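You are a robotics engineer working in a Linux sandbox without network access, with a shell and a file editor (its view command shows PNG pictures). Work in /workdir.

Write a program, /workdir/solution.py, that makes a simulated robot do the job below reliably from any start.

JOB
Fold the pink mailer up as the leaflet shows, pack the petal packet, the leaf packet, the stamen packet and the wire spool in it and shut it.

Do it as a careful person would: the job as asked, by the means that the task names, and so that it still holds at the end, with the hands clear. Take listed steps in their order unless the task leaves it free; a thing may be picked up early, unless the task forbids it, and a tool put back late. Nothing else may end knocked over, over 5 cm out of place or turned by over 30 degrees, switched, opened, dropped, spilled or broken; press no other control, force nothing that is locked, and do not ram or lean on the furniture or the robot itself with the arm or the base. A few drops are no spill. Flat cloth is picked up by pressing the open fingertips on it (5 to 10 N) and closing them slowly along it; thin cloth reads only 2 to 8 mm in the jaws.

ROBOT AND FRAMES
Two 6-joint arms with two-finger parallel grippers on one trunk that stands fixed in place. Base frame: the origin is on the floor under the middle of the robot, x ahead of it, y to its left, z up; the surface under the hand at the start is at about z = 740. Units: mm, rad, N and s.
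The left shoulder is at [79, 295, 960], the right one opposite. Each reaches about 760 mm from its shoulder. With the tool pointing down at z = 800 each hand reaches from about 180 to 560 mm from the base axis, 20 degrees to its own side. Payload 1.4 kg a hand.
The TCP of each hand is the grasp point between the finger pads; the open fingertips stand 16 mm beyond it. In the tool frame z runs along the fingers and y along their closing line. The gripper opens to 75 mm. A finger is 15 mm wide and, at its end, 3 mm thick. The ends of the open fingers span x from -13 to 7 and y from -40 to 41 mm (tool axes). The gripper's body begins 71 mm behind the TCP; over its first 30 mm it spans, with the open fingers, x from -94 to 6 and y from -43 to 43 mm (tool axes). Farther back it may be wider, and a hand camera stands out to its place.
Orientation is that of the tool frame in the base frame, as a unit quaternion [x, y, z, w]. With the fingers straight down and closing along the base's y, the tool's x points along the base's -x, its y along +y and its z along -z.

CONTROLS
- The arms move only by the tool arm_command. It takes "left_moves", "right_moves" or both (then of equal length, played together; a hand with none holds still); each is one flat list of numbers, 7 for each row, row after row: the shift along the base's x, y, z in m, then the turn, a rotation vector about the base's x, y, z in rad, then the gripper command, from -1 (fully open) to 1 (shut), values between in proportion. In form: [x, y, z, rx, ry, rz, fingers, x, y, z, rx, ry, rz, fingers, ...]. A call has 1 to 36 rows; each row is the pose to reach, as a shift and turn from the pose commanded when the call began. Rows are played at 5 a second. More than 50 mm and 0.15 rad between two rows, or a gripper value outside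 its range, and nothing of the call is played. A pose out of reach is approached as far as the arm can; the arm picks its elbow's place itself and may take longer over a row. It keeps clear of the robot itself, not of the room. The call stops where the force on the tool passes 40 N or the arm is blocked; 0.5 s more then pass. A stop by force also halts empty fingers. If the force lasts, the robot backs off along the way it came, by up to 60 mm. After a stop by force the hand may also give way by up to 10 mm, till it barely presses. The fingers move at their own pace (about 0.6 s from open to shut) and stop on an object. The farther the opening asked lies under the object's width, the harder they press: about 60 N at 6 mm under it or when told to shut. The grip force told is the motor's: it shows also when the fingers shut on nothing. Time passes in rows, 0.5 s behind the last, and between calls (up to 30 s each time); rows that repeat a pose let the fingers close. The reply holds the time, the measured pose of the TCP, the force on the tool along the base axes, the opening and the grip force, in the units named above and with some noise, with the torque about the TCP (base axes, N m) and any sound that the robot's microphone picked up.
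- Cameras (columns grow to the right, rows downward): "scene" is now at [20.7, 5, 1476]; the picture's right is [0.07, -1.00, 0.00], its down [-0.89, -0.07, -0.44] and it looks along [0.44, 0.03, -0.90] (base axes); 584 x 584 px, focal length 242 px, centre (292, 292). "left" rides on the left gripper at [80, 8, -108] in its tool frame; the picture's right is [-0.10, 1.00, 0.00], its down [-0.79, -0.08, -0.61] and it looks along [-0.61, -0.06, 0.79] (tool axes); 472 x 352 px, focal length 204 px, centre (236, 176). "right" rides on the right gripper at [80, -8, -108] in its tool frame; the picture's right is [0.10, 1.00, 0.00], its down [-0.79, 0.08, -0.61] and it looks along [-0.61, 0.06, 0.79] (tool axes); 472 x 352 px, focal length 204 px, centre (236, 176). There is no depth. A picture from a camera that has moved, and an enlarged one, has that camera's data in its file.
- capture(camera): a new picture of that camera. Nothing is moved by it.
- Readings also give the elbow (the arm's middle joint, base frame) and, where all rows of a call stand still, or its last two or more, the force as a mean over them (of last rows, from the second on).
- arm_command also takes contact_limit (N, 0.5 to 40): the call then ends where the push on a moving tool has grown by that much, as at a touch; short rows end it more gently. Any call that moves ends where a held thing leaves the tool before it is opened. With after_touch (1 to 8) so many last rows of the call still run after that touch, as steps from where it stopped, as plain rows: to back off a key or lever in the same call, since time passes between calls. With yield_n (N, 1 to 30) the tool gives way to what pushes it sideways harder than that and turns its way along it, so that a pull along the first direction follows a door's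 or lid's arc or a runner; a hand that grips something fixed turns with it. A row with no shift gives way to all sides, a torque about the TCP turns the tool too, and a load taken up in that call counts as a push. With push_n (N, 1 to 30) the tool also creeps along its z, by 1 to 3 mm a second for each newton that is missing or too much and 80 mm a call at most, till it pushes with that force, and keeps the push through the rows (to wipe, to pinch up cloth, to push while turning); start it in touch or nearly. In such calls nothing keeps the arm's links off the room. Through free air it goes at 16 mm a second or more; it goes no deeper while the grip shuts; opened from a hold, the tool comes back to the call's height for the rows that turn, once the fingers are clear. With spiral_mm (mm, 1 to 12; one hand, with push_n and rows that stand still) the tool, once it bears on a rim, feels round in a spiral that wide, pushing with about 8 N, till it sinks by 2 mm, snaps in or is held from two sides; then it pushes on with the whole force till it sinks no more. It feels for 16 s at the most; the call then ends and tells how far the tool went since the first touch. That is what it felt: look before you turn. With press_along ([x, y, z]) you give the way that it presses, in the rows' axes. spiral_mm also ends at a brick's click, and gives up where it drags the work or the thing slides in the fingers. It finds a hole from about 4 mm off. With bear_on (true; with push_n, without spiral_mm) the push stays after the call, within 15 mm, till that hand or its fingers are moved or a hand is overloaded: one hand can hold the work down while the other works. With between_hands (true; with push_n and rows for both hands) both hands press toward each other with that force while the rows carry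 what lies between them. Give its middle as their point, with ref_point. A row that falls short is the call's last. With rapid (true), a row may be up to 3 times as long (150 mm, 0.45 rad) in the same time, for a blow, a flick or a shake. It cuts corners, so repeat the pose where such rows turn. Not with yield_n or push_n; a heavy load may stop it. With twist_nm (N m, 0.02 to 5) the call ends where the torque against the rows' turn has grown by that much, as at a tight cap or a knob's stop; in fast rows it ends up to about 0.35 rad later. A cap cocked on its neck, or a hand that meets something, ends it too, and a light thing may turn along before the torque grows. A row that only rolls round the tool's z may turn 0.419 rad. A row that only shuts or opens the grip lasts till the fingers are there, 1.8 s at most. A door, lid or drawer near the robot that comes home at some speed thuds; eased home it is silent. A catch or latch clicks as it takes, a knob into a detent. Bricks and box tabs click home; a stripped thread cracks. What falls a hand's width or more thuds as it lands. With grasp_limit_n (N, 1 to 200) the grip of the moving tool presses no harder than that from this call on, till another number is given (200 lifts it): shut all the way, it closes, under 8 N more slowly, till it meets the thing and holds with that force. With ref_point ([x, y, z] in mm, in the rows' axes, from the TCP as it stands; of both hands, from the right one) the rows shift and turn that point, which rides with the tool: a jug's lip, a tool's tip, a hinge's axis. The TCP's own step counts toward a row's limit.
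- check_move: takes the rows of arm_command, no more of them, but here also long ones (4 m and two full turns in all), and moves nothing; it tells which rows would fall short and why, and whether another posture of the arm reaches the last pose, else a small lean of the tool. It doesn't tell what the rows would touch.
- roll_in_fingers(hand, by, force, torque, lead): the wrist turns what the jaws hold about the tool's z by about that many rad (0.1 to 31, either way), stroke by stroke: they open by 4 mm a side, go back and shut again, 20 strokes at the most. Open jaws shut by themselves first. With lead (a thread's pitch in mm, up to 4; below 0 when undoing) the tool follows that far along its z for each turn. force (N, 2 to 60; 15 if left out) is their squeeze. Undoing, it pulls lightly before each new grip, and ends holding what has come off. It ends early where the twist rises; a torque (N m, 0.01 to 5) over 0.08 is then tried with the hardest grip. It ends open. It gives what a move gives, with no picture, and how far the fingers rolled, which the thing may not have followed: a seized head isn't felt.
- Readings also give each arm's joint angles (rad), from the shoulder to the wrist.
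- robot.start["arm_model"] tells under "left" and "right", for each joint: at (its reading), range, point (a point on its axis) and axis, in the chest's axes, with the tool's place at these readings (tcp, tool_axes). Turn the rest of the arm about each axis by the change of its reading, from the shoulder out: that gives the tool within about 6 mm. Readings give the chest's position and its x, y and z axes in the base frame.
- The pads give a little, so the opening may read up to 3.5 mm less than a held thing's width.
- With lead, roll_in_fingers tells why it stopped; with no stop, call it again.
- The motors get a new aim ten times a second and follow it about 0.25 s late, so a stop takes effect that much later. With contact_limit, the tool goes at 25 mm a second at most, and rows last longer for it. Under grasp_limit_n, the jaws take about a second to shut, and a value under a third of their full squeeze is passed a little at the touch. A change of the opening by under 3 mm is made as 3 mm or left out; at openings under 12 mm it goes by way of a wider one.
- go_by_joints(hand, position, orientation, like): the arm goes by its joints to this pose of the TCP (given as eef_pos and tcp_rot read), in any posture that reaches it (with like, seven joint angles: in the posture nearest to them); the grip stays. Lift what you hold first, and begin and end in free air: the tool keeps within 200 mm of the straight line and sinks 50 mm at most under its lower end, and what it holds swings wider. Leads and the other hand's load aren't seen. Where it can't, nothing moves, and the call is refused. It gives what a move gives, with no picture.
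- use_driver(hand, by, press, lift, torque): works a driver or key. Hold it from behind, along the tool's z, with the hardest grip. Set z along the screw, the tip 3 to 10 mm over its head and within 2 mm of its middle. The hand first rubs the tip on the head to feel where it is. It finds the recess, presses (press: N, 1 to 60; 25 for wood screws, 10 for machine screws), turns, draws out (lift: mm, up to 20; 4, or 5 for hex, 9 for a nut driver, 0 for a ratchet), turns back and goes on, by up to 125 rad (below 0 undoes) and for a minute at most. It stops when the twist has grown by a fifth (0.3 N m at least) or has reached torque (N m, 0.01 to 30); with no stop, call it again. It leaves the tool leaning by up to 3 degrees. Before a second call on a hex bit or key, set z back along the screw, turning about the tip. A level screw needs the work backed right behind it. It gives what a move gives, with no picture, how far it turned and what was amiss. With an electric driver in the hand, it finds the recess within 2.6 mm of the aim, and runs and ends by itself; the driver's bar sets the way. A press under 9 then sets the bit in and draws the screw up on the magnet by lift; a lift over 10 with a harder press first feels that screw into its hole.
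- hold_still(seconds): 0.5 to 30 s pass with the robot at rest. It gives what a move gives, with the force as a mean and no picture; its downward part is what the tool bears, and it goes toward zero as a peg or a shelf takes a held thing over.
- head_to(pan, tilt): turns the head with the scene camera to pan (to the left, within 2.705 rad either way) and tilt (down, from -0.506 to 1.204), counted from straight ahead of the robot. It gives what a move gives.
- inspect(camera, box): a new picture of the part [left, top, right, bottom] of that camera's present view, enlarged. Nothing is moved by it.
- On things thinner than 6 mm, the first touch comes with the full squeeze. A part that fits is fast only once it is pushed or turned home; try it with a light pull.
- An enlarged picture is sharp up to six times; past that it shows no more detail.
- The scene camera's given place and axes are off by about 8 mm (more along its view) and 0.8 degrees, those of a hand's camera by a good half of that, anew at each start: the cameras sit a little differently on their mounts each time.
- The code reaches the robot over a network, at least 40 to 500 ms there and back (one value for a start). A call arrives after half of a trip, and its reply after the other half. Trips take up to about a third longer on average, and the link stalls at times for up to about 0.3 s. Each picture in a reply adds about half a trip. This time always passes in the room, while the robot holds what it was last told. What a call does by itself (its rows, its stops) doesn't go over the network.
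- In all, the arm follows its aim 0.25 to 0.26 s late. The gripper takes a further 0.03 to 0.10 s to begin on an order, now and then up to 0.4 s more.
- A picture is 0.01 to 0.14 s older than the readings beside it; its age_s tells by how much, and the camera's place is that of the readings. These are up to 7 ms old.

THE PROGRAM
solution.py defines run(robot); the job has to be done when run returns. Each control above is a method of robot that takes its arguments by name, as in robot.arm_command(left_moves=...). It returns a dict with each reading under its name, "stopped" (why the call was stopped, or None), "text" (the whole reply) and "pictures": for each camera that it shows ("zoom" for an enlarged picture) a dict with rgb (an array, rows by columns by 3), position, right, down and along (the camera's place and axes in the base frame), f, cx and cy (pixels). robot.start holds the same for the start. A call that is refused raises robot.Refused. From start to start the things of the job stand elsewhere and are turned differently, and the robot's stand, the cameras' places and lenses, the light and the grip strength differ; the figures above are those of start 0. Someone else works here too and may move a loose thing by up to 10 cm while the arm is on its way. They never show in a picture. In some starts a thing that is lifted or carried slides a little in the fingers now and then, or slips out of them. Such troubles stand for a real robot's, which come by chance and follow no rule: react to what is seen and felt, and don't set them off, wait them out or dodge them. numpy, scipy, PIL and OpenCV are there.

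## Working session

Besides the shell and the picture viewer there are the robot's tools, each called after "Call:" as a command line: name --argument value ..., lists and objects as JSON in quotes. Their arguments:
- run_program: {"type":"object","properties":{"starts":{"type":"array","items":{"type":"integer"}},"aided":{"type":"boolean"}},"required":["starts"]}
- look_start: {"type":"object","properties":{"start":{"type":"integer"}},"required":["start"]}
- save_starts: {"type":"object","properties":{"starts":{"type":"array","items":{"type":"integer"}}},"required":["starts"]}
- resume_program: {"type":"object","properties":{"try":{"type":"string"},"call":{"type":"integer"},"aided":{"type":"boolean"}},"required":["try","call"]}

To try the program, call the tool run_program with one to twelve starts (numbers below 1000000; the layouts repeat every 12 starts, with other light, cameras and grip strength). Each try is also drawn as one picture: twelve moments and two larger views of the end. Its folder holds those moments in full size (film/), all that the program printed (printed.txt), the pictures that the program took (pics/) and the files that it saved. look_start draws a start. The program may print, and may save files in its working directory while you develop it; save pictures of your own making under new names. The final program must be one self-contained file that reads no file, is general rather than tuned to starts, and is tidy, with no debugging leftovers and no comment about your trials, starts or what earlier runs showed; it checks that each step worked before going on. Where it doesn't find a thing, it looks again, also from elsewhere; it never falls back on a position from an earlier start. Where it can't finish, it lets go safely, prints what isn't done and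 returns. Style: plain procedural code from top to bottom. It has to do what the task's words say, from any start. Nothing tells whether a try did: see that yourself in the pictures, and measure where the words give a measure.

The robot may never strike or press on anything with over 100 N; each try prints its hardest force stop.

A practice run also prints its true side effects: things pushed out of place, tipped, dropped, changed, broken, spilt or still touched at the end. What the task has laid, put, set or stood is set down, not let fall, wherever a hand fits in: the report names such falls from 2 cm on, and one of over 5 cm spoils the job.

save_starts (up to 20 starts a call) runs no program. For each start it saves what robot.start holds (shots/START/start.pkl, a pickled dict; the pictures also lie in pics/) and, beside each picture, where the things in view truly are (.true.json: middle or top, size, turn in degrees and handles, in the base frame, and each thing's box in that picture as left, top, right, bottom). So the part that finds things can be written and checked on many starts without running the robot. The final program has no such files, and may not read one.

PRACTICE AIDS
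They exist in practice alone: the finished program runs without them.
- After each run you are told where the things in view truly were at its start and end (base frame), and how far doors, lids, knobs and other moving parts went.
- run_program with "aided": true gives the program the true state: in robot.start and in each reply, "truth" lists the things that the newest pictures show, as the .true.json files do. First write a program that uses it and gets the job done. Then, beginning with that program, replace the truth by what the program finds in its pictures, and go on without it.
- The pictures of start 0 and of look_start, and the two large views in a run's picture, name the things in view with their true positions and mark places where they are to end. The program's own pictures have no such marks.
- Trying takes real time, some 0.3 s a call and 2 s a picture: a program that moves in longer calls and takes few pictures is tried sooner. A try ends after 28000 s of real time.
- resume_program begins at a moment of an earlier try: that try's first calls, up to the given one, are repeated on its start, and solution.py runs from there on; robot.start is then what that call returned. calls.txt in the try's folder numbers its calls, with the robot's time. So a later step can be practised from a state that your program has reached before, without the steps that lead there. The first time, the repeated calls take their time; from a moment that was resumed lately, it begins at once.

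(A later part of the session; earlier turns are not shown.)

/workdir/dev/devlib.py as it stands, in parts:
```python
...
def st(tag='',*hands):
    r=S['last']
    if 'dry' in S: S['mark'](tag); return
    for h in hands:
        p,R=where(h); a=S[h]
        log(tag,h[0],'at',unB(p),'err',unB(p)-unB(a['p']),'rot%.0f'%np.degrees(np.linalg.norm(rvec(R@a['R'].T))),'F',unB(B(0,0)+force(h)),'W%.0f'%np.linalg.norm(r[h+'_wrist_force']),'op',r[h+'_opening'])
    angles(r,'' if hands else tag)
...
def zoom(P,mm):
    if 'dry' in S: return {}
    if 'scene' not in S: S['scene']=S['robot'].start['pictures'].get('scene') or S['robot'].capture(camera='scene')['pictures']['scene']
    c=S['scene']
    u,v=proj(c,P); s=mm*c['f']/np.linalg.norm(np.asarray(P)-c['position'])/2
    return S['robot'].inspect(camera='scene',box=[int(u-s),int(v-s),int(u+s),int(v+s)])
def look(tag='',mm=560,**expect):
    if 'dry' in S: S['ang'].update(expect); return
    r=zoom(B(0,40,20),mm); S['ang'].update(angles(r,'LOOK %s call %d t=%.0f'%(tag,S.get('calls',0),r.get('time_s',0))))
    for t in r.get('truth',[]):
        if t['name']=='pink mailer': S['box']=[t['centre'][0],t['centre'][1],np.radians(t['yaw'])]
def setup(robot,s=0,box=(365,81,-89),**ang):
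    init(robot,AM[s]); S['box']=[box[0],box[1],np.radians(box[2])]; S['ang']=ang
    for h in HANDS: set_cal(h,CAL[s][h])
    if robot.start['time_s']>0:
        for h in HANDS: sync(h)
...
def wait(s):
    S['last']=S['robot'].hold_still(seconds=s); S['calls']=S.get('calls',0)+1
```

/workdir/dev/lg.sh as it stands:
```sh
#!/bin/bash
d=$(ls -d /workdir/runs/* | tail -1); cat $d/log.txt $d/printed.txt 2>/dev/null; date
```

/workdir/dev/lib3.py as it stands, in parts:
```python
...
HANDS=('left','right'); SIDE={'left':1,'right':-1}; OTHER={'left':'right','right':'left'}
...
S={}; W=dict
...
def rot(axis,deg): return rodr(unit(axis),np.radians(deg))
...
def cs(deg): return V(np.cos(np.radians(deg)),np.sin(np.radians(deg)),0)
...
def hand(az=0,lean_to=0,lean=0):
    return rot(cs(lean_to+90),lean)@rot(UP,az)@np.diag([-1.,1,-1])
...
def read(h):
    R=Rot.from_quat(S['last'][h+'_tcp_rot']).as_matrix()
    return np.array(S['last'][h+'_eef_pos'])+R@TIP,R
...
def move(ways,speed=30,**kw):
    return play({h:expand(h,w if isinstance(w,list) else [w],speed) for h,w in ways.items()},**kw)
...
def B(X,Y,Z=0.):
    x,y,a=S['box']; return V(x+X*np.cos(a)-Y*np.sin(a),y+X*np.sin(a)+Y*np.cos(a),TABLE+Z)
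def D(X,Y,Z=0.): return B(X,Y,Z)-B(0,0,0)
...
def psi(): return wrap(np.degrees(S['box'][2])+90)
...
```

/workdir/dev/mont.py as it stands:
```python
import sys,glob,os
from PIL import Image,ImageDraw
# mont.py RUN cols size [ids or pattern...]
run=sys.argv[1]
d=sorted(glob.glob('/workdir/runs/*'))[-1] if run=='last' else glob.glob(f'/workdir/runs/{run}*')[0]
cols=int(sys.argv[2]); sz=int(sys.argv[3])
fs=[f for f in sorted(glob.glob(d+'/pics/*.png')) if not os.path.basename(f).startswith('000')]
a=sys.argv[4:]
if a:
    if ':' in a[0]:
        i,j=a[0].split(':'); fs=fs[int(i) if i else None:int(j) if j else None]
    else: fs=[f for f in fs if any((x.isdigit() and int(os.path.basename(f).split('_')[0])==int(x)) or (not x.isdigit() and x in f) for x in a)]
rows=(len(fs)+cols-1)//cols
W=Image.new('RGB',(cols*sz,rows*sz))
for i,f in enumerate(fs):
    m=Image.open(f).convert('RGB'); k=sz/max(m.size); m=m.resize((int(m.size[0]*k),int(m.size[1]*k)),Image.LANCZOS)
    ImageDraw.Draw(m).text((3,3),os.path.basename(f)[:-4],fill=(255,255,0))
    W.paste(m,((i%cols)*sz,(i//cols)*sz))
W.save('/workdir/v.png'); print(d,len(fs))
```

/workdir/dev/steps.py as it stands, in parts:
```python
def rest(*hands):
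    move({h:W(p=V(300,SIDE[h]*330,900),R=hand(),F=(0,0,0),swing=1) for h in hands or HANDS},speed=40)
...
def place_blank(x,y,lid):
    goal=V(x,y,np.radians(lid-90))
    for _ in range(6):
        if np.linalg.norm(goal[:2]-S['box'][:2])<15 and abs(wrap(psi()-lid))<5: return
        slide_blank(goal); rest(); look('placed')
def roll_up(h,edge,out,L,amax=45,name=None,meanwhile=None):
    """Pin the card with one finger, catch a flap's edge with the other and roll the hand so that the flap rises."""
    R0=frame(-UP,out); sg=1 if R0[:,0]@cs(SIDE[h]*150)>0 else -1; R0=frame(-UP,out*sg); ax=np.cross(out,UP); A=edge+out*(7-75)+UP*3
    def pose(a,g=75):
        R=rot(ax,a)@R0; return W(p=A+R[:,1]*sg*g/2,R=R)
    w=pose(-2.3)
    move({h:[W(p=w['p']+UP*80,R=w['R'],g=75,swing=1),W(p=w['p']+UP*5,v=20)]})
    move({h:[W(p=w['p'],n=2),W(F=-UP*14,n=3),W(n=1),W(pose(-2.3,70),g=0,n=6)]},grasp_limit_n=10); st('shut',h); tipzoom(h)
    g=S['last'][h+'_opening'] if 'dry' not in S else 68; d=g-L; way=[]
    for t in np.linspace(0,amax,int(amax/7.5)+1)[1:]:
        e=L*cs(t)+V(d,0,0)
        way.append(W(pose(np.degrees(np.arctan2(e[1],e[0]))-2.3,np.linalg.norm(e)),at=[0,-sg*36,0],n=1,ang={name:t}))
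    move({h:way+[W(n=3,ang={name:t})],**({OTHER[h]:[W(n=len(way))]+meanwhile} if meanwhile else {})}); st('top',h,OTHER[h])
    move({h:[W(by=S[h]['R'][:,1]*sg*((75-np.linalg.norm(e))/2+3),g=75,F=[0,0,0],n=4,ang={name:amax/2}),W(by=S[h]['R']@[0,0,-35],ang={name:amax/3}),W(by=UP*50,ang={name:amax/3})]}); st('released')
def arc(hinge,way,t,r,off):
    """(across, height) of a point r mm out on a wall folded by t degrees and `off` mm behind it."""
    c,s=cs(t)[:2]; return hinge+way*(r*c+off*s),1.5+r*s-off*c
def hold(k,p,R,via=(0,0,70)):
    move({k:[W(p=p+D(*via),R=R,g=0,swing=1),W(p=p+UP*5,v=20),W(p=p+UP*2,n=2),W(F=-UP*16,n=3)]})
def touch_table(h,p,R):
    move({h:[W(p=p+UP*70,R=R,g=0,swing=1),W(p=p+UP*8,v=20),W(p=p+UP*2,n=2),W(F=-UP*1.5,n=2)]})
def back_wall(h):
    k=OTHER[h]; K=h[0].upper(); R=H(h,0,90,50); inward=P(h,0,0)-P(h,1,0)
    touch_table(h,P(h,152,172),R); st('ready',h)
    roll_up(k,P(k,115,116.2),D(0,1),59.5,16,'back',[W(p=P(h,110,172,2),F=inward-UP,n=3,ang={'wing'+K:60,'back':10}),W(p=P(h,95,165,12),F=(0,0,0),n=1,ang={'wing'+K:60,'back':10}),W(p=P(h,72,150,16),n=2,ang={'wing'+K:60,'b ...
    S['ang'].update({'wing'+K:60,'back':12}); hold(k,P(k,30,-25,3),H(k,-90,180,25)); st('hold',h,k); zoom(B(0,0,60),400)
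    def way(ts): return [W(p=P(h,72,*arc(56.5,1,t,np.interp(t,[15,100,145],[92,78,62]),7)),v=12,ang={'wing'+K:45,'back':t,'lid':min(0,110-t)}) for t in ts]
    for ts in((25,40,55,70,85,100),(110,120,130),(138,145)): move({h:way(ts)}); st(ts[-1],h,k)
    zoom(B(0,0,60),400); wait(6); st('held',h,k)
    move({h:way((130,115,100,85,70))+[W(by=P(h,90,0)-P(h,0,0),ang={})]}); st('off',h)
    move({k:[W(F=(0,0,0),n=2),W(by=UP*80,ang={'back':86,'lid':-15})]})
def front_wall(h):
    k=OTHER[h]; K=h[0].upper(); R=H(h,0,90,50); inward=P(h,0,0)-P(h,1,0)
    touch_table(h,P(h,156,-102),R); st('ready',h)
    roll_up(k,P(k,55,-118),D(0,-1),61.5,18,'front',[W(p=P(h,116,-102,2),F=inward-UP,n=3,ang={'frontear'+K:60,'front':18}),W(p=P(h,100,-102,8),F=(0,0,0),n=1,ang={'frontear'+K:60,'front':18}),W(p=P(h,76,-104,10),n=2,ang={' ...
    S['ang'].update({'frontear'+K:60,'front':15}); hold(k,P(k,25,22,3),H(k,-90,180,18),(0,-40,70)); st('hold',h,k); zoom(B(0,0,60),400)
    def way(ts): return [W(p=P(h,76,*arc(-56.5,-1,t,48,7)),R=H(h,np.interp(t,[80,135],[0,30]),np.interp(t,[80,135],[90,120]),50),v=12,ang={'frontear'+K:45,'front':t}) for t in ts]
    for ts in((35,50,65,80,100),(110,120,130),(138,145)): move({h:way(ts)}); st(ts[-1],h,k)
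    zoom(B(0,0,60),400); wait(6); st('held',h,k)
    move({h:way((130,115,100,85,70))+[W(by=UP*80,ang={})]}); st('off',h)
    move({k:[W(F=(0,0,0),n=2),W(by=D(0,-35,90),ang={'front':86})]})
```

```bash
cd /workdir/dev; ./lg.sh; cd ..; python3 dev/mont.py last 4 380
```

```text
ready l at [-151.8  170.7   -1.5] err [ 0.2 -1.3 -3.5] rot1 F [-0.5 -0.  -0.9] W7 op 0.0
      [([385.0, -3.0, 741.0], -78.0, 0)]
shut r at [111.8  83.6  -2.3] err [-3.2  0.4 -3.9] rot1 F [  0.2   0.3 -15. ] W15 op 65.5
      [([387.0, -3.0, 742.0], -78.0, 0)]
top r at [113.2  71.1   2.9] err [-1.8 -9.  -7. ] rot1 F [  0.3   1.8 -12.8] W11 op 32.9
top l at [-69.6 144.9  11.5] err [ 2.4 -5.1 -4.5] rot1 F [-1.6  0.2  1.2] W5 op 0.0
      [([397.0, 1.0, 742.0], -83.0, 0)]
    released  [([396.0, 1.0, 742.0], -83.0, 0)]
hold l at [-69.9 144.8  11.7] err [ 2.1 -5.2 -4.3] rot1 F [-1.6  0.1  1.3] W6 op 0.0
hold r at [ 32.  -40.8  -1.3] err [  2.  -15.8  -6.3] rot3 F [  1.    5.5 -21. ] W22 op 0.0
      [([405.0, 3.0, 742.0], -83.0, 0)]
100 l at [-71.9  49.1  77.5] err [ 0.1 -0.8 -2.1] rot1 F [-0.   0.2  0.1] W5 op 0.0
100 r at [ 32.5 -39.8  -0.3] err [  2.5 -14.8  -5.3] rot2 F [  0.8   5.3 -20.5] W23 op 0.0
      
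130 l at [-72.7  15.1  56.6] err [-0.7 -3.5 -1. ] rot1 F [-0.   0.4  0.2] W2 op 0.0
130 r at [ 32.5 -39.8  -0.3] err [  2.5 -14.8  -5.3] rot2 F [  0.8   5.3 -20.5] W22 op 0.0
      
145 l at [-74.    4.7  40.8] err [-2. -5. -2.] rot1 F [ 0.5  0.5 -0.1] W3 op 0.0
145 r at [ 32.5 -39.8  -0.3] err [  2.5 -14.8  -5.3] rot2 F [  0.8   5.3 -20.5] W22 op 0.0
      
held l at [-73.1   6.6  41.3] err [-1.1 -3.2 -1.5] rot1 F [-0.   0.1 -0.1] W1 op 0.0
held r at [ 32.5 -39.7  -0.5] err [  2.5 -14.7  -5.5] rot2 F [  0.8   5.2 -20.5] W21 op 0.0
      
off l at [-163.2   90.    73.9] err [-1.2 -1.4 -3.2] rot0 F [ 0.1 -0.1  0.2] W3 op 0.0
      
    LOOK K call 14 t=0  [([406.0, 3.0, 742.0], -83.0, 0)]
ready r at [158.1 -99.6  -0.4] err [ 2.1  2.4 -2.4] rot1 F [-0.8 -0.4 -2.1] W5 op 0.0
      
shut l at [-55.8 -89.1  -1.1] err [-0.8 -4.1 -2.7] rot1 F [ -0.1   0.6 -16.9] W17 op 64.5
      [([404.0, 3.0, 742.0], -83.0, 0)]
NOTE 104.8 ['stopped in row 6 (right hand): the force on the tool passed its limit at 40 N (the readings are from after the stop); the commanded pose is now the measured one']
top l at [-57.3 -87.1  10.6] err [-0.6 -0.5 -0.3] rot0 F [-0.2 -0.2 -0.2] W2 op 29.3
top r at [ 145.7 -101.5    0.2] err [0. 0. 0.] rot0 F [0.5 0.1 0.5] W1 op 0.0
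     front=3 [([403.0, 5.0, 742.0], -83.0, 0)]
    released  [([405.0, 5.0, 742.0], -83.0, 0)]
hold r at [ 145.7 -101.5    0.2] err [0. 0. 0.] rot0 F [0.5 0.1 0.5] W1 op 0.0
hold l at [-22.3  11.5   3.2] err [  2.7 -10.5  -1.8] rot3 F [ -0.1   0.3 -20.4] W23 op 31.4
      [([407.0, 5.0, 741.0], -84.0, 0)]
NOTE 115.7 ['stopped in row 4 (left hand): the force on the tool passed its limit at 40 N (the readings are from after the stop); the commanded pose is now the measured one']
100 r at [ 140.7 -100.6    1.1] err [0. 0. 0.] rot0 F [-0.  -0.   0.1] W1 op 0.0
100 l at [-24.8   1.4   2.9] err [  0.2 -20.6  -2.1] rot6 F [ -0.1   1.7 -21.6] W3 op 0.0
      [([408.0, 10.0, 741.0], -86.0, 0)]
130 r at [ 76.5 -31.8  44.5] err [ 0.5 -0.8  1.7] rot0 F [-1.5  1.1 -1.2] W4 op 0.0
130 l at [-24.5   1.1   2.7] err [  0.5 -20.9  -2.3] rot6 F [ -0.2   1.7 -21.5] W2 op 0.0
      
145 r at [ 76.6 -23.1  35.7] err [ 0.6 -1.9  0.9] rot0 F [-1.   0.9 -0.7] W4 op 0.0
145 l at [-24.5   1.1   2.7] err [  0.5 -20.9  -2.3] rot6 F [ -0.2   1.7 -21.5] W2 op 0.0
      
held r at [ 76.3 -20.8  36.3] err [0.3 0.4 1.6] rot1 F [-0.9  0.6 -0.7] W3 op 0.0
held l at [-24.5   1.1   2.7] err [  0.5 -20.9  -2.3] rot6 F [ -0.2   1.7 -21.5] W2 op 0.0
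      
NOTE 132.3 ['right hand out of reach, approached as far as the arm can: row 12 (row 12: the arm would meet the other arm; short by 11.0 mm and 0.017 rad)']
off r at [ 75.5 -79.5  63.2] err [0. 0. 0.] rot0 F [-0.6  0.1 -0.4] W1 op 0.0
      
    LOOK F call 27 t=0  [([408.0, 10.0, 742.0], -86.0, 0)]
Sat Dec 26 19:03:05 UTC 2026
/workdir/runs/019_start0 10
```

View /workdir/v.png

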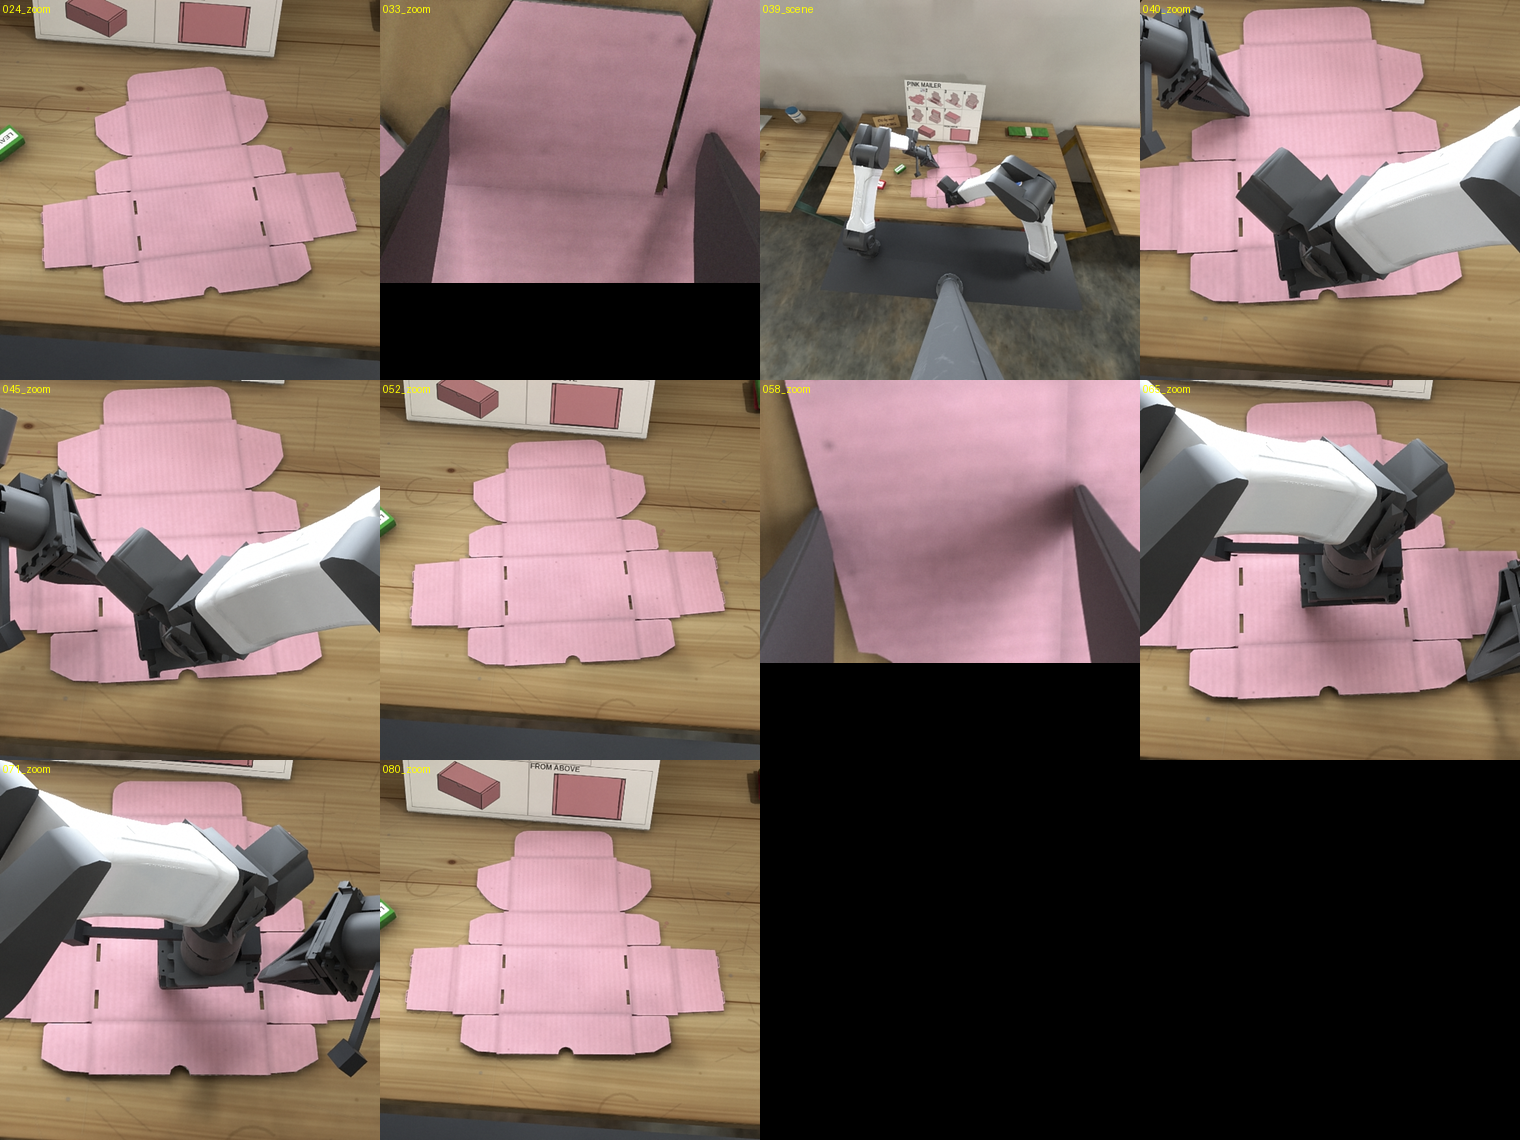

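```bash
cd /workdir/dev
python3 - <<'E'
s=open('steps.py').read()
s=s[:s.index('def roll_up')]
s+='''def arc(hinge,way,t,r,off):
    """(across, height) of a point r mm out on a wall folded by t degrees and `off` mm behind it."""
    c,s=cs(t)[:2]; return hinge+way*(r*c+off*s),1.5+r*s-off*c
def T(az=0,lean_to=0,lean=0): return hand(psi()+az,psi()+lean_to,lean)
def hold(k,p,R,via=(0,0,60),F=16):
    move({k:[W(p=p+D(*via),R=R,g=0,swing=1),W(p=p+UP*3,v=20)]},grasp_limit_n=200); st('over',k)
    move({k:[W(p=p-UP*2,n=2),W(F=-UP*3,n=2),W(F=-UP*F,n=4)]}); st('hold',k)
def front_wall():
    L,Rt=HANDS; pin=B(60,-118-7+75,3)
    def rolled(a,g=75):
        R=rot(D(-1,0),a-2.3)@T(90); return W(p=pin-R[:,1]*np.sign(R[:,1]@D(0,1))*g/2,R=R)
    w=rolled(0); Rs=T(90,180,50); inner=np.sign(w['R'][:,1]@D(0,1))
    move({Rt:[W(p=w['p']+UP*70,R=w['R'],g=75,swing=1),W(p=w['p']+UP*4,v=20)],L:[W(p=B(-60,-135,70),R=Rs,g=0,swing=1),W(p=B(-60,-130,8),v=20)]}); st('ready',L,Rt)
    move({Rt:[W(p=w['p'],n=2),W(F=-UP*15,n=3),W(n=1),W(rolled(0,70),g=0,n=6)]},grasp_limit_n=10); st('shut',Rt)
    g=S['last'][Rt+'_opening'] if 'dry' not in S else 66
    move({Rt:[W(rolled(a,g),at=[0,inner*33,0],n=1) for a in(7,14,20)],L:[W(n=4),W(p=B(-60,-105,8),n=2),W(p=B(-60,-103,12),n=1)]}); st('under',L,Rt)
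    move({Rt:[W(by=D(0,-7,2),g=75,F=(0,0,0),n=4),W(by=D(0,15,50))]}); st('released')
    hold(Rt,B(-20,28,3),T(90,20,30))
    def way(ts): return [W(p=B(-50,*arc(-56.5,-1,t,48,5)),v=12,ang={'front':t}) for t in ts]
    for ts in((30,45,60,80,100),(110,120,130),(138,146)): move({L:way(ts)}); st(ts[-1],L,Rt)
    zoom(B(0,0,60),400); wait(6); st('held',L,Rt)
    move({L:way((130,115,100,85,70))+[W(by=D(0,-30,70),ang={})],Rt:[W(n=10),W(F=(0,0,0),n=2),W(by=UP*90,ang={'front':86})]}); st('off')
def lift_front(k,X,z):
    R=T(-90 if psi()>-30 and k=='left' else 90)
    move({k:[W(p=B(X,-58,100),R=R,g=60,swing=1),W(p=B(X,-58,25),v=20)]})
    move({k:[W(g=0,n=5),W(by=D(0,0,z),v=15,ang={'skip':1})]},grasp_limit_n=30); st('lifted',k)
    return R
def put_and_hold(k,X,R):
    move({k:[W(p=B(X,-58,25),v=15,ang={'skip':1})]}); st('put',k)
    inner=np.sign(R[:,1]@D(0,1))
    move({k:[W(g=75,n=4),W(p=B(X,-58,9),R=rot(D(-1,0),5)@R,v=8),W(by=-UP*4,n=2),W(F=-UP*16,at=[0,inner*39,0],n=4)]}); st('hold',k)
def back_wall():
    L,Rt=HANDS; Rs=T(0,-90,50)
    move({Rt:[W(p=B(155,172,80),R=Rs,g=0,swing=1),W(p=B(152,172,9),v=20)]}); st('ready',Rt)
    R=lift_front(L,-25,85); zoom(B(0,60,40),450)
    move({Rt:[W(p=B(131,172,9),v=10,ang={'skip':1})]+[W(p=B(*p),v=10,ang={'skip':1}) for p in((118,170,28),(100,165,38),(76,155,38))]}); st('under',Rt)
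    put_and_hold(L,-25,R); zoom(B(0,60,40),450)
    def way(ts): return [W(p=B(72,*arc(56.5,1,t,np.interp(t,[25,100,145],[98,78,62]),7)),v=12,ang={'wingR':55,'back':t,'lid':min(0,110-t)}) for t in ts]
    for ts in((40,55,70,85,100),(110,120,130),(138,146)): move({Rt:way(ts)}); st(ts[-1],L,Rt)
    zoom(B(0,0,60),400); wait(6); st('held',L,Rt)
    move({Rt:way((130,115,100,85,70))+[W(by=D(90,0,20),ang={})]}); st('off',Rt)
    move({L:[W(F=(0,0,0),n=2),W(by=D(0,-5,90),ang={'back':86,'lid':-15})]})
'''
open('steps.py','w').write(s)
E
cat > e14.py <<'E'
def run(robot):
    setup(robot,box=(385,-3,-78)); rest()
    place_blank(380,40,-60)
    front_wall(); rest(); look('F',front=86)
    back_wall(); rest(); look('K',back=86,lid=-15,wingR=30)
E
./mk.sh lib3.py cal_const.py card.py devlib.py steps.py e14.py; python3 dry.py under 146 2>&1
```

```text
slid t=12 n=3 {}
slid t=24 n=7 {}
ready t=35 n=10 {}
shut t=38 n=11 {'hands': 31}
under t=40 n=12 {}
released t=43 n=13 {}
UNREACHABLE right [411.3  25.8 803. ] 53 3 [ 5.6 14.2  3.  14.8 10.7  0.5]
Traceback (most recent call last):
  File "/workdir/dev/dry.py", line 45, in <module>
    run(rb); mark('end')
    ~~~^^^^
  File "<string>", line 296, in run
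  File "<string>", line 268, in front_wall
  File "<string>", line 256, in hold
  File "<string>", line 135, in move
  File "/workdir/dev/dry.py", line 37, in expand
    rs=_e(h,[w],speed)
  File "<string>", line 94, in expand
AssertionError
```

View /workdir/v.png

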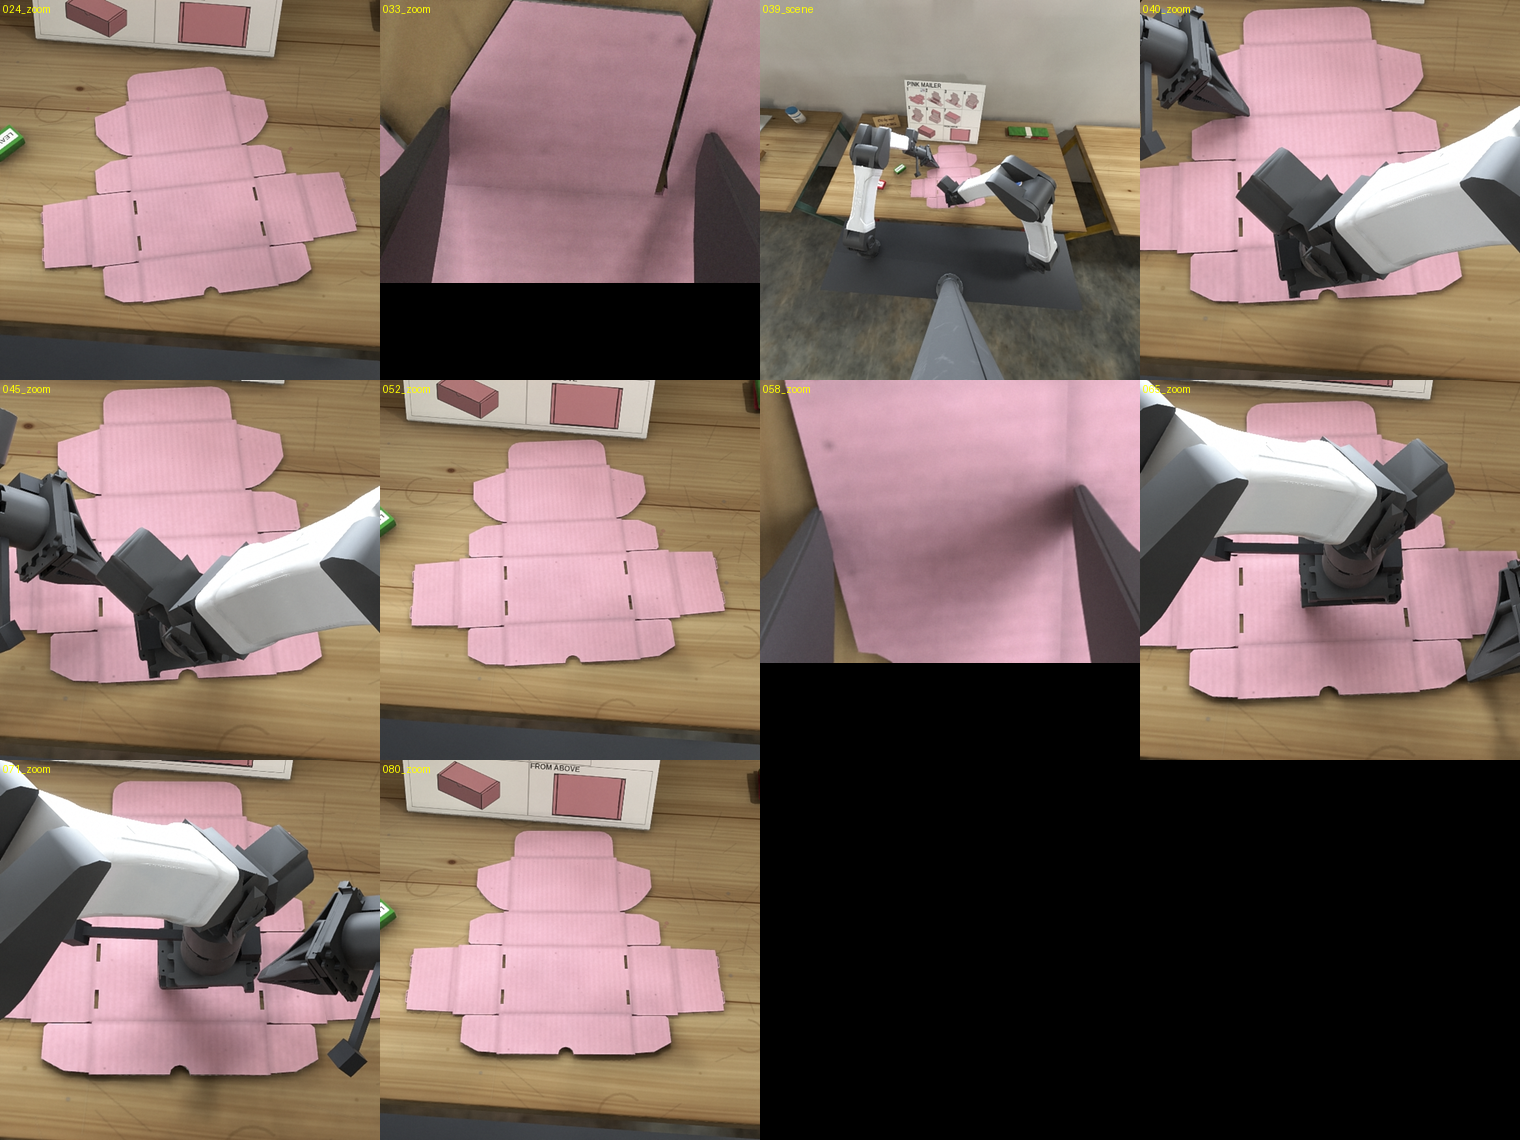

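```bash
cd /workdir/dev; sed -i "s/hold(Rt,B(-20,28,3),T(90,20,30))/hold(Rt,B(-10,28,3),T(90,-35,25))/" steps.py; ./mk.sh lib3.py cal_const.py card.py devlib.py steps.py e14.py; python3 dry.py under 146 2>&1
```

```text
slid t=12 n=3 {}
slid t=24 n=7 {}
ready t=35 n=10 {}
shut t=38 n=11 {'hands': 31}
under t=40 n=12 {}
released t=43 n=13 {}
over t=46 n=14 {}
hold t=48 n=15 {}
100 t=52 n=16 {}
130 t=55 n=17 {}
146 t=56 n=18 {}
held t=62 n=18 {}
off t=66 n=19 {}
ready t=74 n=21 {'r plate': 21}
lifted t=82 n=23 {'l front/fing': -18}
under t=86 n=24 {}
put t=88 n=25 {}
hold t=92 n=26 {}
100 t=97 n=27 {'r lid/fing': -3, 'r wingR/fing': -25, 'r wingR/body': -4}
130 t=99 n=28 {}
146 t=101 n=29 {'r plate': 19}
held t=107 n=29 {}
off t=113 n=30 {'r plate': 22, 'r lid/fing': -3, 'r wingR/fing': -16}
end t=119 n=32 {}
```

Call:
resume_program --try "014_start0" --call 18 --aided true

```text
start 0: the program ran to its end; ended at 215 s after 66 calls; force stops 1, the hardest at 40 N; side effects: none; picture: runs/020_start0/film.png
truly, at the start (base frame, mm): pink mailer middle [365.0, 81.0, 741.0], turned -89.0 degrees; petal packet middle [385.0, 404.0, 749.0], turned -99.0 degrees; pink mailer inside top [369.0, 81.0, 743.0], turned -89.0 degrees; leaf packet middle [489.0, 312.0, 748.0], turned 140.0 degrees; stamen packet middle [276.0, -341.0, 748.0], turned 123.0 degrees; wire spool middle [445.0, -329.0, 748.0], turned -89.0 degrees; pink mailer left outer wall middle [362.0, 211.0, 741.0], turned to -0.0 degrees (shut 90.0, open 0.0); pink mailer left wall top middle [361.0, 246.0, 741.0], turned to 0.0 degrees (shut 90.0, open 0.0); pink mailer left front ear middle [276.0, 199.0, 741.0], turned to -0.0 degrees (shut 90.0, open 0.0); pink mailer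 left inner wall middle [361.0, 280.0, 741.0], turned to 0.0 degrees (shut 90.0, open 0.0); pink mailer left back ear middle [449.0, 203.0, 741.0], turned to 0.0 degrees (shut 90.0, open 0.0); pink mailer right front ear middle [282.0, -41.0, 741.0], turned to -0.0 degrees (shut 90.0, open 0.0); pink mailer front wall middle [278.0, 79.0, 741.0], turned to 0.0 degrees (shut 90.0, open 0.0); pink mailer right wall top middle [369.0, -84.0, 741.0], turned to 0.0 degrees (shut 90.0, open 0.0); pink mailer right outer wall middle [368.0, -49.0, 741.0], turned to -0.0 degrees (shut 90.0, open 0.0); pink mailer right inner wall middle [370.0, -118.0, 741.0], turned to 0.0 degrees (shut 90.0, open 0.0)
truly, at the end (base frame, mm): pink mailer middle [408.0, -25.0, 741.0], turned -155.0 degrees; petal packet middle [385.0, 404.0, 749.0], turned -99.0 degrees; pink mailer inside top [410.0, -29.0, 743.0], turned -155.0 degrees; leaf packet middle [489.0, 312.0, 748.0], turned 140.0 degrees; stamen packet middle [276.0, -341.0, 748.0], turned 123.0 degrees; wire spool middle [444.0, -331.0, 748.0], turned -89.0 degrees; pink mailer right lid wing middle [381.0, -230.0, 742.0], turned to 1.0 degrees (shut 90.0, open 0.0); pink mailer right back ear middle [336.0, -154.0, 742.0], turned to 0.9 degrees (shut 90.0, open 0.0); pink mailer tuck flap middle [516.0, -259.0, 742.0], turned to 0.0 degrees (shut 90.0, open 0.0); pink mailer lid middle [481.0, -184.0, 741.0], turned to -0.0 degrees (shut 90.0, open 0.0); pink mailer back wall middle [445.0, -106.0, 741.0], turned to -0.0 degrees (shut 90.0, open 0.0); pink mailer right wall top middle [259.0, -94.0, 742.0], turned to 0.0 degrees (shut 90.0, open 0.0); pink mailer front wall middle [372.0, 54.0, 745.0], turned to 6.9 degrees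 (shut 90.0, open 0.0); pink mailer right inner wall middle [227.0, -109.0, 742.0], turned to 0.0 degrees (shut 90.0, open 0.0); pink mailer right outer wall middle [290.0, -80.0, 742.0], turned to 0.1 degrees (shut 90.0, open 0.0); pink mailer left front ear middle [481.0, 103.0, 745.0], turned to 0.1 degrees (shut 90.0, open 0.0)
truly, parts that move: pink mailer left outer wall turns from 90 (shut) to 0 (open) degrees: -0 at the start, -0 to 0.1 on the way, 0.1 at the end; pink mailer left wall top turns from 90 (shut) to 0 (open) degrees: 0 at the start, -0.1 to 0 on the way, -0.1 at the end; pink mailer left front ear turns from 90 (shut) to 0 (open) degrees: -0 at the start, -0 to 0.1 on the way, 0.1 at the end; pink mailer left inner wall turns from 90 (shut) to 0 (open) degrees: 0 at the start, 0 to 0 on the way, -0 at the end; pink mailer left back ear turns from 90 (shut) to 0 (open) degrees: 0 at the start, 0 to 0.3 on the way, 0.3 at the end; pink mailer right front ear turns from 90 (shut) to 0 (open) degrees: -0 at the start, -0 to 0.7 on the way, 0.6 at the end; pink mailer front wall turns from 90 (shut) to 0 (open) degrees: 0 at the start, 0 to 22 on the way, 6.9 at the end; pink mailer right wall top turns from 90 (shut) to 0 (open) degrees: 0 at the start, 0 to 0.1 on the way, 0 at the end
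```

```bash
cd /workdir/dev; ./lg.sh | grep -v '^ *$'; cd ..; python3 dev/mont.py last 4 380
```

```text
slid l at [-103.2   56.1    2.6] err [-0.1 -2.7 -0.4] rot1 F [ 1.3  2.3 -6.1] W9 op 0.0
slid r at [ 60.8 -62.7   2.1] err [ 4.2 -1.2 -0.9] rot1 F [-2.1 -1.2 -5.1] W5 op 0.0
      [([388.0, 6.0, 741.0], -106.0, 0)]
    LOOK placed call 5 t=0  
slid l at [-117.4    4.4    3.1] err [2.1 0.2 0.1] rot1 F [-0.4  2.4 -5.5] W7 op 0.0
slid r at [ 82.6 -18.9   0.6] err [ 3.2 -2.1 -2.4] rot1 F [-0.5 -1.7 -3.8] W4 op 0.0
      [([384.0, 14.0, 741.0], -128.0, 0)]
    LOOK placed call 9 t=0  [([383.0, 15.0, 742.0], -128.0, 0)]
slid l at [-97.  -51.9   2.9] err [ 4.3 -2.6 -0.1] rot2 F [-2.1  2.4 -6.2] W8 op 0.0
slid r at [77.5 45.1  2.7] err [ 0.6  3.6 -0.3] rot1 F [ 0.2 -2.4 -3.7] W4 op 0.0
      [([387.0, 28.0, 741.0], -139.0, 0)]
    LOOK placed call 13 t=0  
slid l at [-69.  -72.6   2.5] err [ 3.3 -4.9 -0.5] rot1 F [-2.1  1.2 -6.6] W7 op 0.0
slid r at [73.4 72.3  2. ] err [ 0.6  2.4 -1. ] rot1 F [ 1.5 -1.9 -1.7] W6 op 0.0
      [([384.0, 36.0, 741.0], -144.0, 0)]
    LOOK placed call 17 t=0  [([384.0, 36.0, 742.0], -144.0, 0)]
slid l at [-54.5 -72.8   2.8] err [ 6.  -4.4 -0.2] rot2 F [-2.6  1.5 -5.9] W7 op 0.0
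slid r at [64.  90.4  1.9] err [-1.4  3.3 -1.1] rot1 F [ 1.5 -1.8 -3.5] W5 op 0.0
      [([384.0, 36.0, 741.0], -145.0, 0)]
    LOOK placed call 21 t=0  [([384.0, 37.0, 742.0], -145.0, 0)]
slid l at [-54.2 -72.9   2.8] err [ 3.8 -3.8 -0.2] rot1 F [-2.3  1.3 -5.5] W8 op 0.0
slid r at [61.7 93.4  1.7] err [-2.   3.8 -1.3] rot1 F [ 1.9 -1.8 -2.9] W5 op 0.0
      [([384.0, 37.0, 741.0], -145.0, 0)]
    LOOK placed call 25 t=0  [([384.0, 37.0, 742.0], -146.0, 0)]
ready l at [ -62.4 -130.2    5.7] err [-2.4 -0.2 -2.3] rot1 F [-0.1 -0.2  1.2] W3 op 0.0
ready r at [ 60.1 -89.4   8. ] err [ 0.1 -1.9  2.5] rot0 F [-0.   0.2 -0. ] W2 op 74.6
shut r at [ 60.3 -87.6  -2.8] err [ 0.3 -2.7 -4.4] rot1 F [ -0.4   0.3 -14. ] W15 op 64.8
      [([382.0, 39.0, 742.0], -146.0, 0)]
under l at [ -58.3 -107.1    6.9] err [ 1.7 -4.1 -5.1] rot1 F [ 0.1  1.8 -0.4] W5 op 0.0
under r at [ 60.5 -84.9   8.5] err [ 0.5 -4.1 -4.4] rot0 F [ -0.8   0.2 -10.1] W16 op 64.0
     front=22 [([382.0, 39.0, 741.0], -146.0, 0)]
    released front=9 [([386.0, 34.0, 747.0], -147.0, 2)]
over r at [-9.  30.7  7. ] err [1.  2.7 1. ] rot0 F [-0.2 -0.7 -1.2] W2 op 0.0
     back=2 [([387.0, 34.0, 746.0], -147.0, 3)]
hold r at [-7.7 31.5  0.1] err [ 2.3  3.5 -0.9] rot0 F [ -0.1  -2.  -15.7] W20 op 0.0
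     back=0 front=16 [([387.0, 34.0, 741.0], -147.0, 0)]
NOTE 141.6 ['stopped in row 12 (right hand): the force on the tool passed its limit at 40 N (the readings are from after the stop); the commanded pose is now the measured one']
100 l at [-60.4 -96.5  13.1] err [0. 0. 0.] rot0 F [ 0.2  0.8 -0.9] W0 op 0.0
100 r at [-9.  39.   6.3] err [ 1.  11.   5.3] rot2 F [ -1.2  -4.5 -21.5] W1 op 0.0
     back=2 front=11 [([393.0, 22.0, 744.0], -150.0, 2)]
130 l at [-59.8 -58.2  18.8] err [ -9.8 -28.8 -22.7] rot8 F [ 2.8  6.6 -0.4] W9 op 0.0
130 r at [-5.8 55.1  5.6] err [ 4.2 27.1  4.6] rot3 F [ -2.2  -7.3 -24.6] W5 op 0.1
     front=18 [([405.0, -9.0, 743.0], -154.0, 1)]
146 l at [-56.5 -41.2  14.4] err [ -6.5 -21.7 -18. ] rot6 F [1.9 3.8 1.8] W7 op 0.0
146 r at [-6.2 53.9  5.7] err [ 3.8 25.9  4.7] rot3 F [ -2.1  -7.1 -24.2] W5 op 0.1
     front=15 [([409.0, -25.0, 742.0], -156.0, 1)]
held l at [-56.6 -39.7  14.7] err [ -6.6 -20.2 -17.8] rot6 F [1.9 2.9 2.6] W5 op 0.0
held r at [-6.8 52.6  5.7] err [ 3.2 24.6  4.7] rot3 F [ -2.   -6.7 -23.4] W5 op 0.1
      [([410.0, -27.0, 743.0], -156.0, 1)]
    off front=7 back=0 [([408.0, -25.0, 742.0], -155.0, 0)]
    LOOK F call 37 t=0  
ready r at [ 98.7 170.2  74.1] err [-53.3  -1.8  65.1] rot11 F [158.8   5.1 131.5] W3 op 0.0
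lifted l at [-23.4 -57.  107.8] err [ 1.6  1.  -2.2] rot1 F [-0.3 -0.2  0.2] W2 op 0.0
under r at [ 27. 152. 101.] err [-49.  -3.  63.] rot10 F [123.2   2.9 102.9] W4 op 0.0
put l at [-22.9 -55.8  26.6] err [2.1 2.2 1.6] rot0 F [-0.4 -0.3 -0.2] W2 op 0.0
hold l at [-25.4 -56.6   2.6] err [-0.4  1.4 -2.4] rot1 F [ -0.1  -2.6 -17.2] W20 op 74.8
      [([408.0, -25.0, 741.0], -155.0, 0)]
100 l at [-25.3 -56.8   2.7] err [-0.3  1.2 -2.3] rot1 F [ -0.1  -2.6 -17.3] W20 op 74.8
100 r at [ 31.9  47.3 137.3] err [-40.1  -2.5  57.7] rot11 F [-87.7 -13.6 -57.5] W4 op 0.0
130 l at [-25.3 -56.8   2.7] err [-0.3  1.2 -2.3] rot1 F [ -0.1  -2.6 -17.3] W20 op 74.8
130 r at [ 31.9  15.8 115.2] err [-40.1  -2.8  57.6] rot11 F [-114.8  -19.8  -79.7] W3 op 0.0
146 l at [-25.3 -56.8   2.7] err [-0.3  1.2 -2.3] rot1 F [ -0.1  -2.6 -17.3] W20 op 74.8
146 r at [ 23.    7.7 105. ] err [-49.   -1.4  63. ] rot11 F [-95.7 -18.3 -61. ] W3 op 0.0
held l at [-25.4 -56.5   2.2] err [-0.4  1.5 -2.8] rot1 F [ -0.1  -2.6 -17.3] W21 op 74.8
held r at [ 21.3   6.3 106.7] err [-50.7  -2.8  64.7] rot11 F [-94.4 -18.3 -59.1] W3 op 0.0
UNREACHABLE right [ 302.7 -176.1  839.3] 0 4 [ 1.6 -3.6 29.9 -2.4 13.5 13.6]
UNREACHABLE right [ 300.3 -177.3  839.9] 0 4 [ 1.5 -3.8 29.9 -2.1 13.4 13.5]
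off r at [110.9  86.5 171.6] err [-51.1  -6.   71.6] rot9 F [45.5  1.7 44. ] W3 op 0.0
    LOOK K call 50 t=0  
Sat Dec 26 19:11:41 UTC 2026
/workdir/runs/020_start0 14
```

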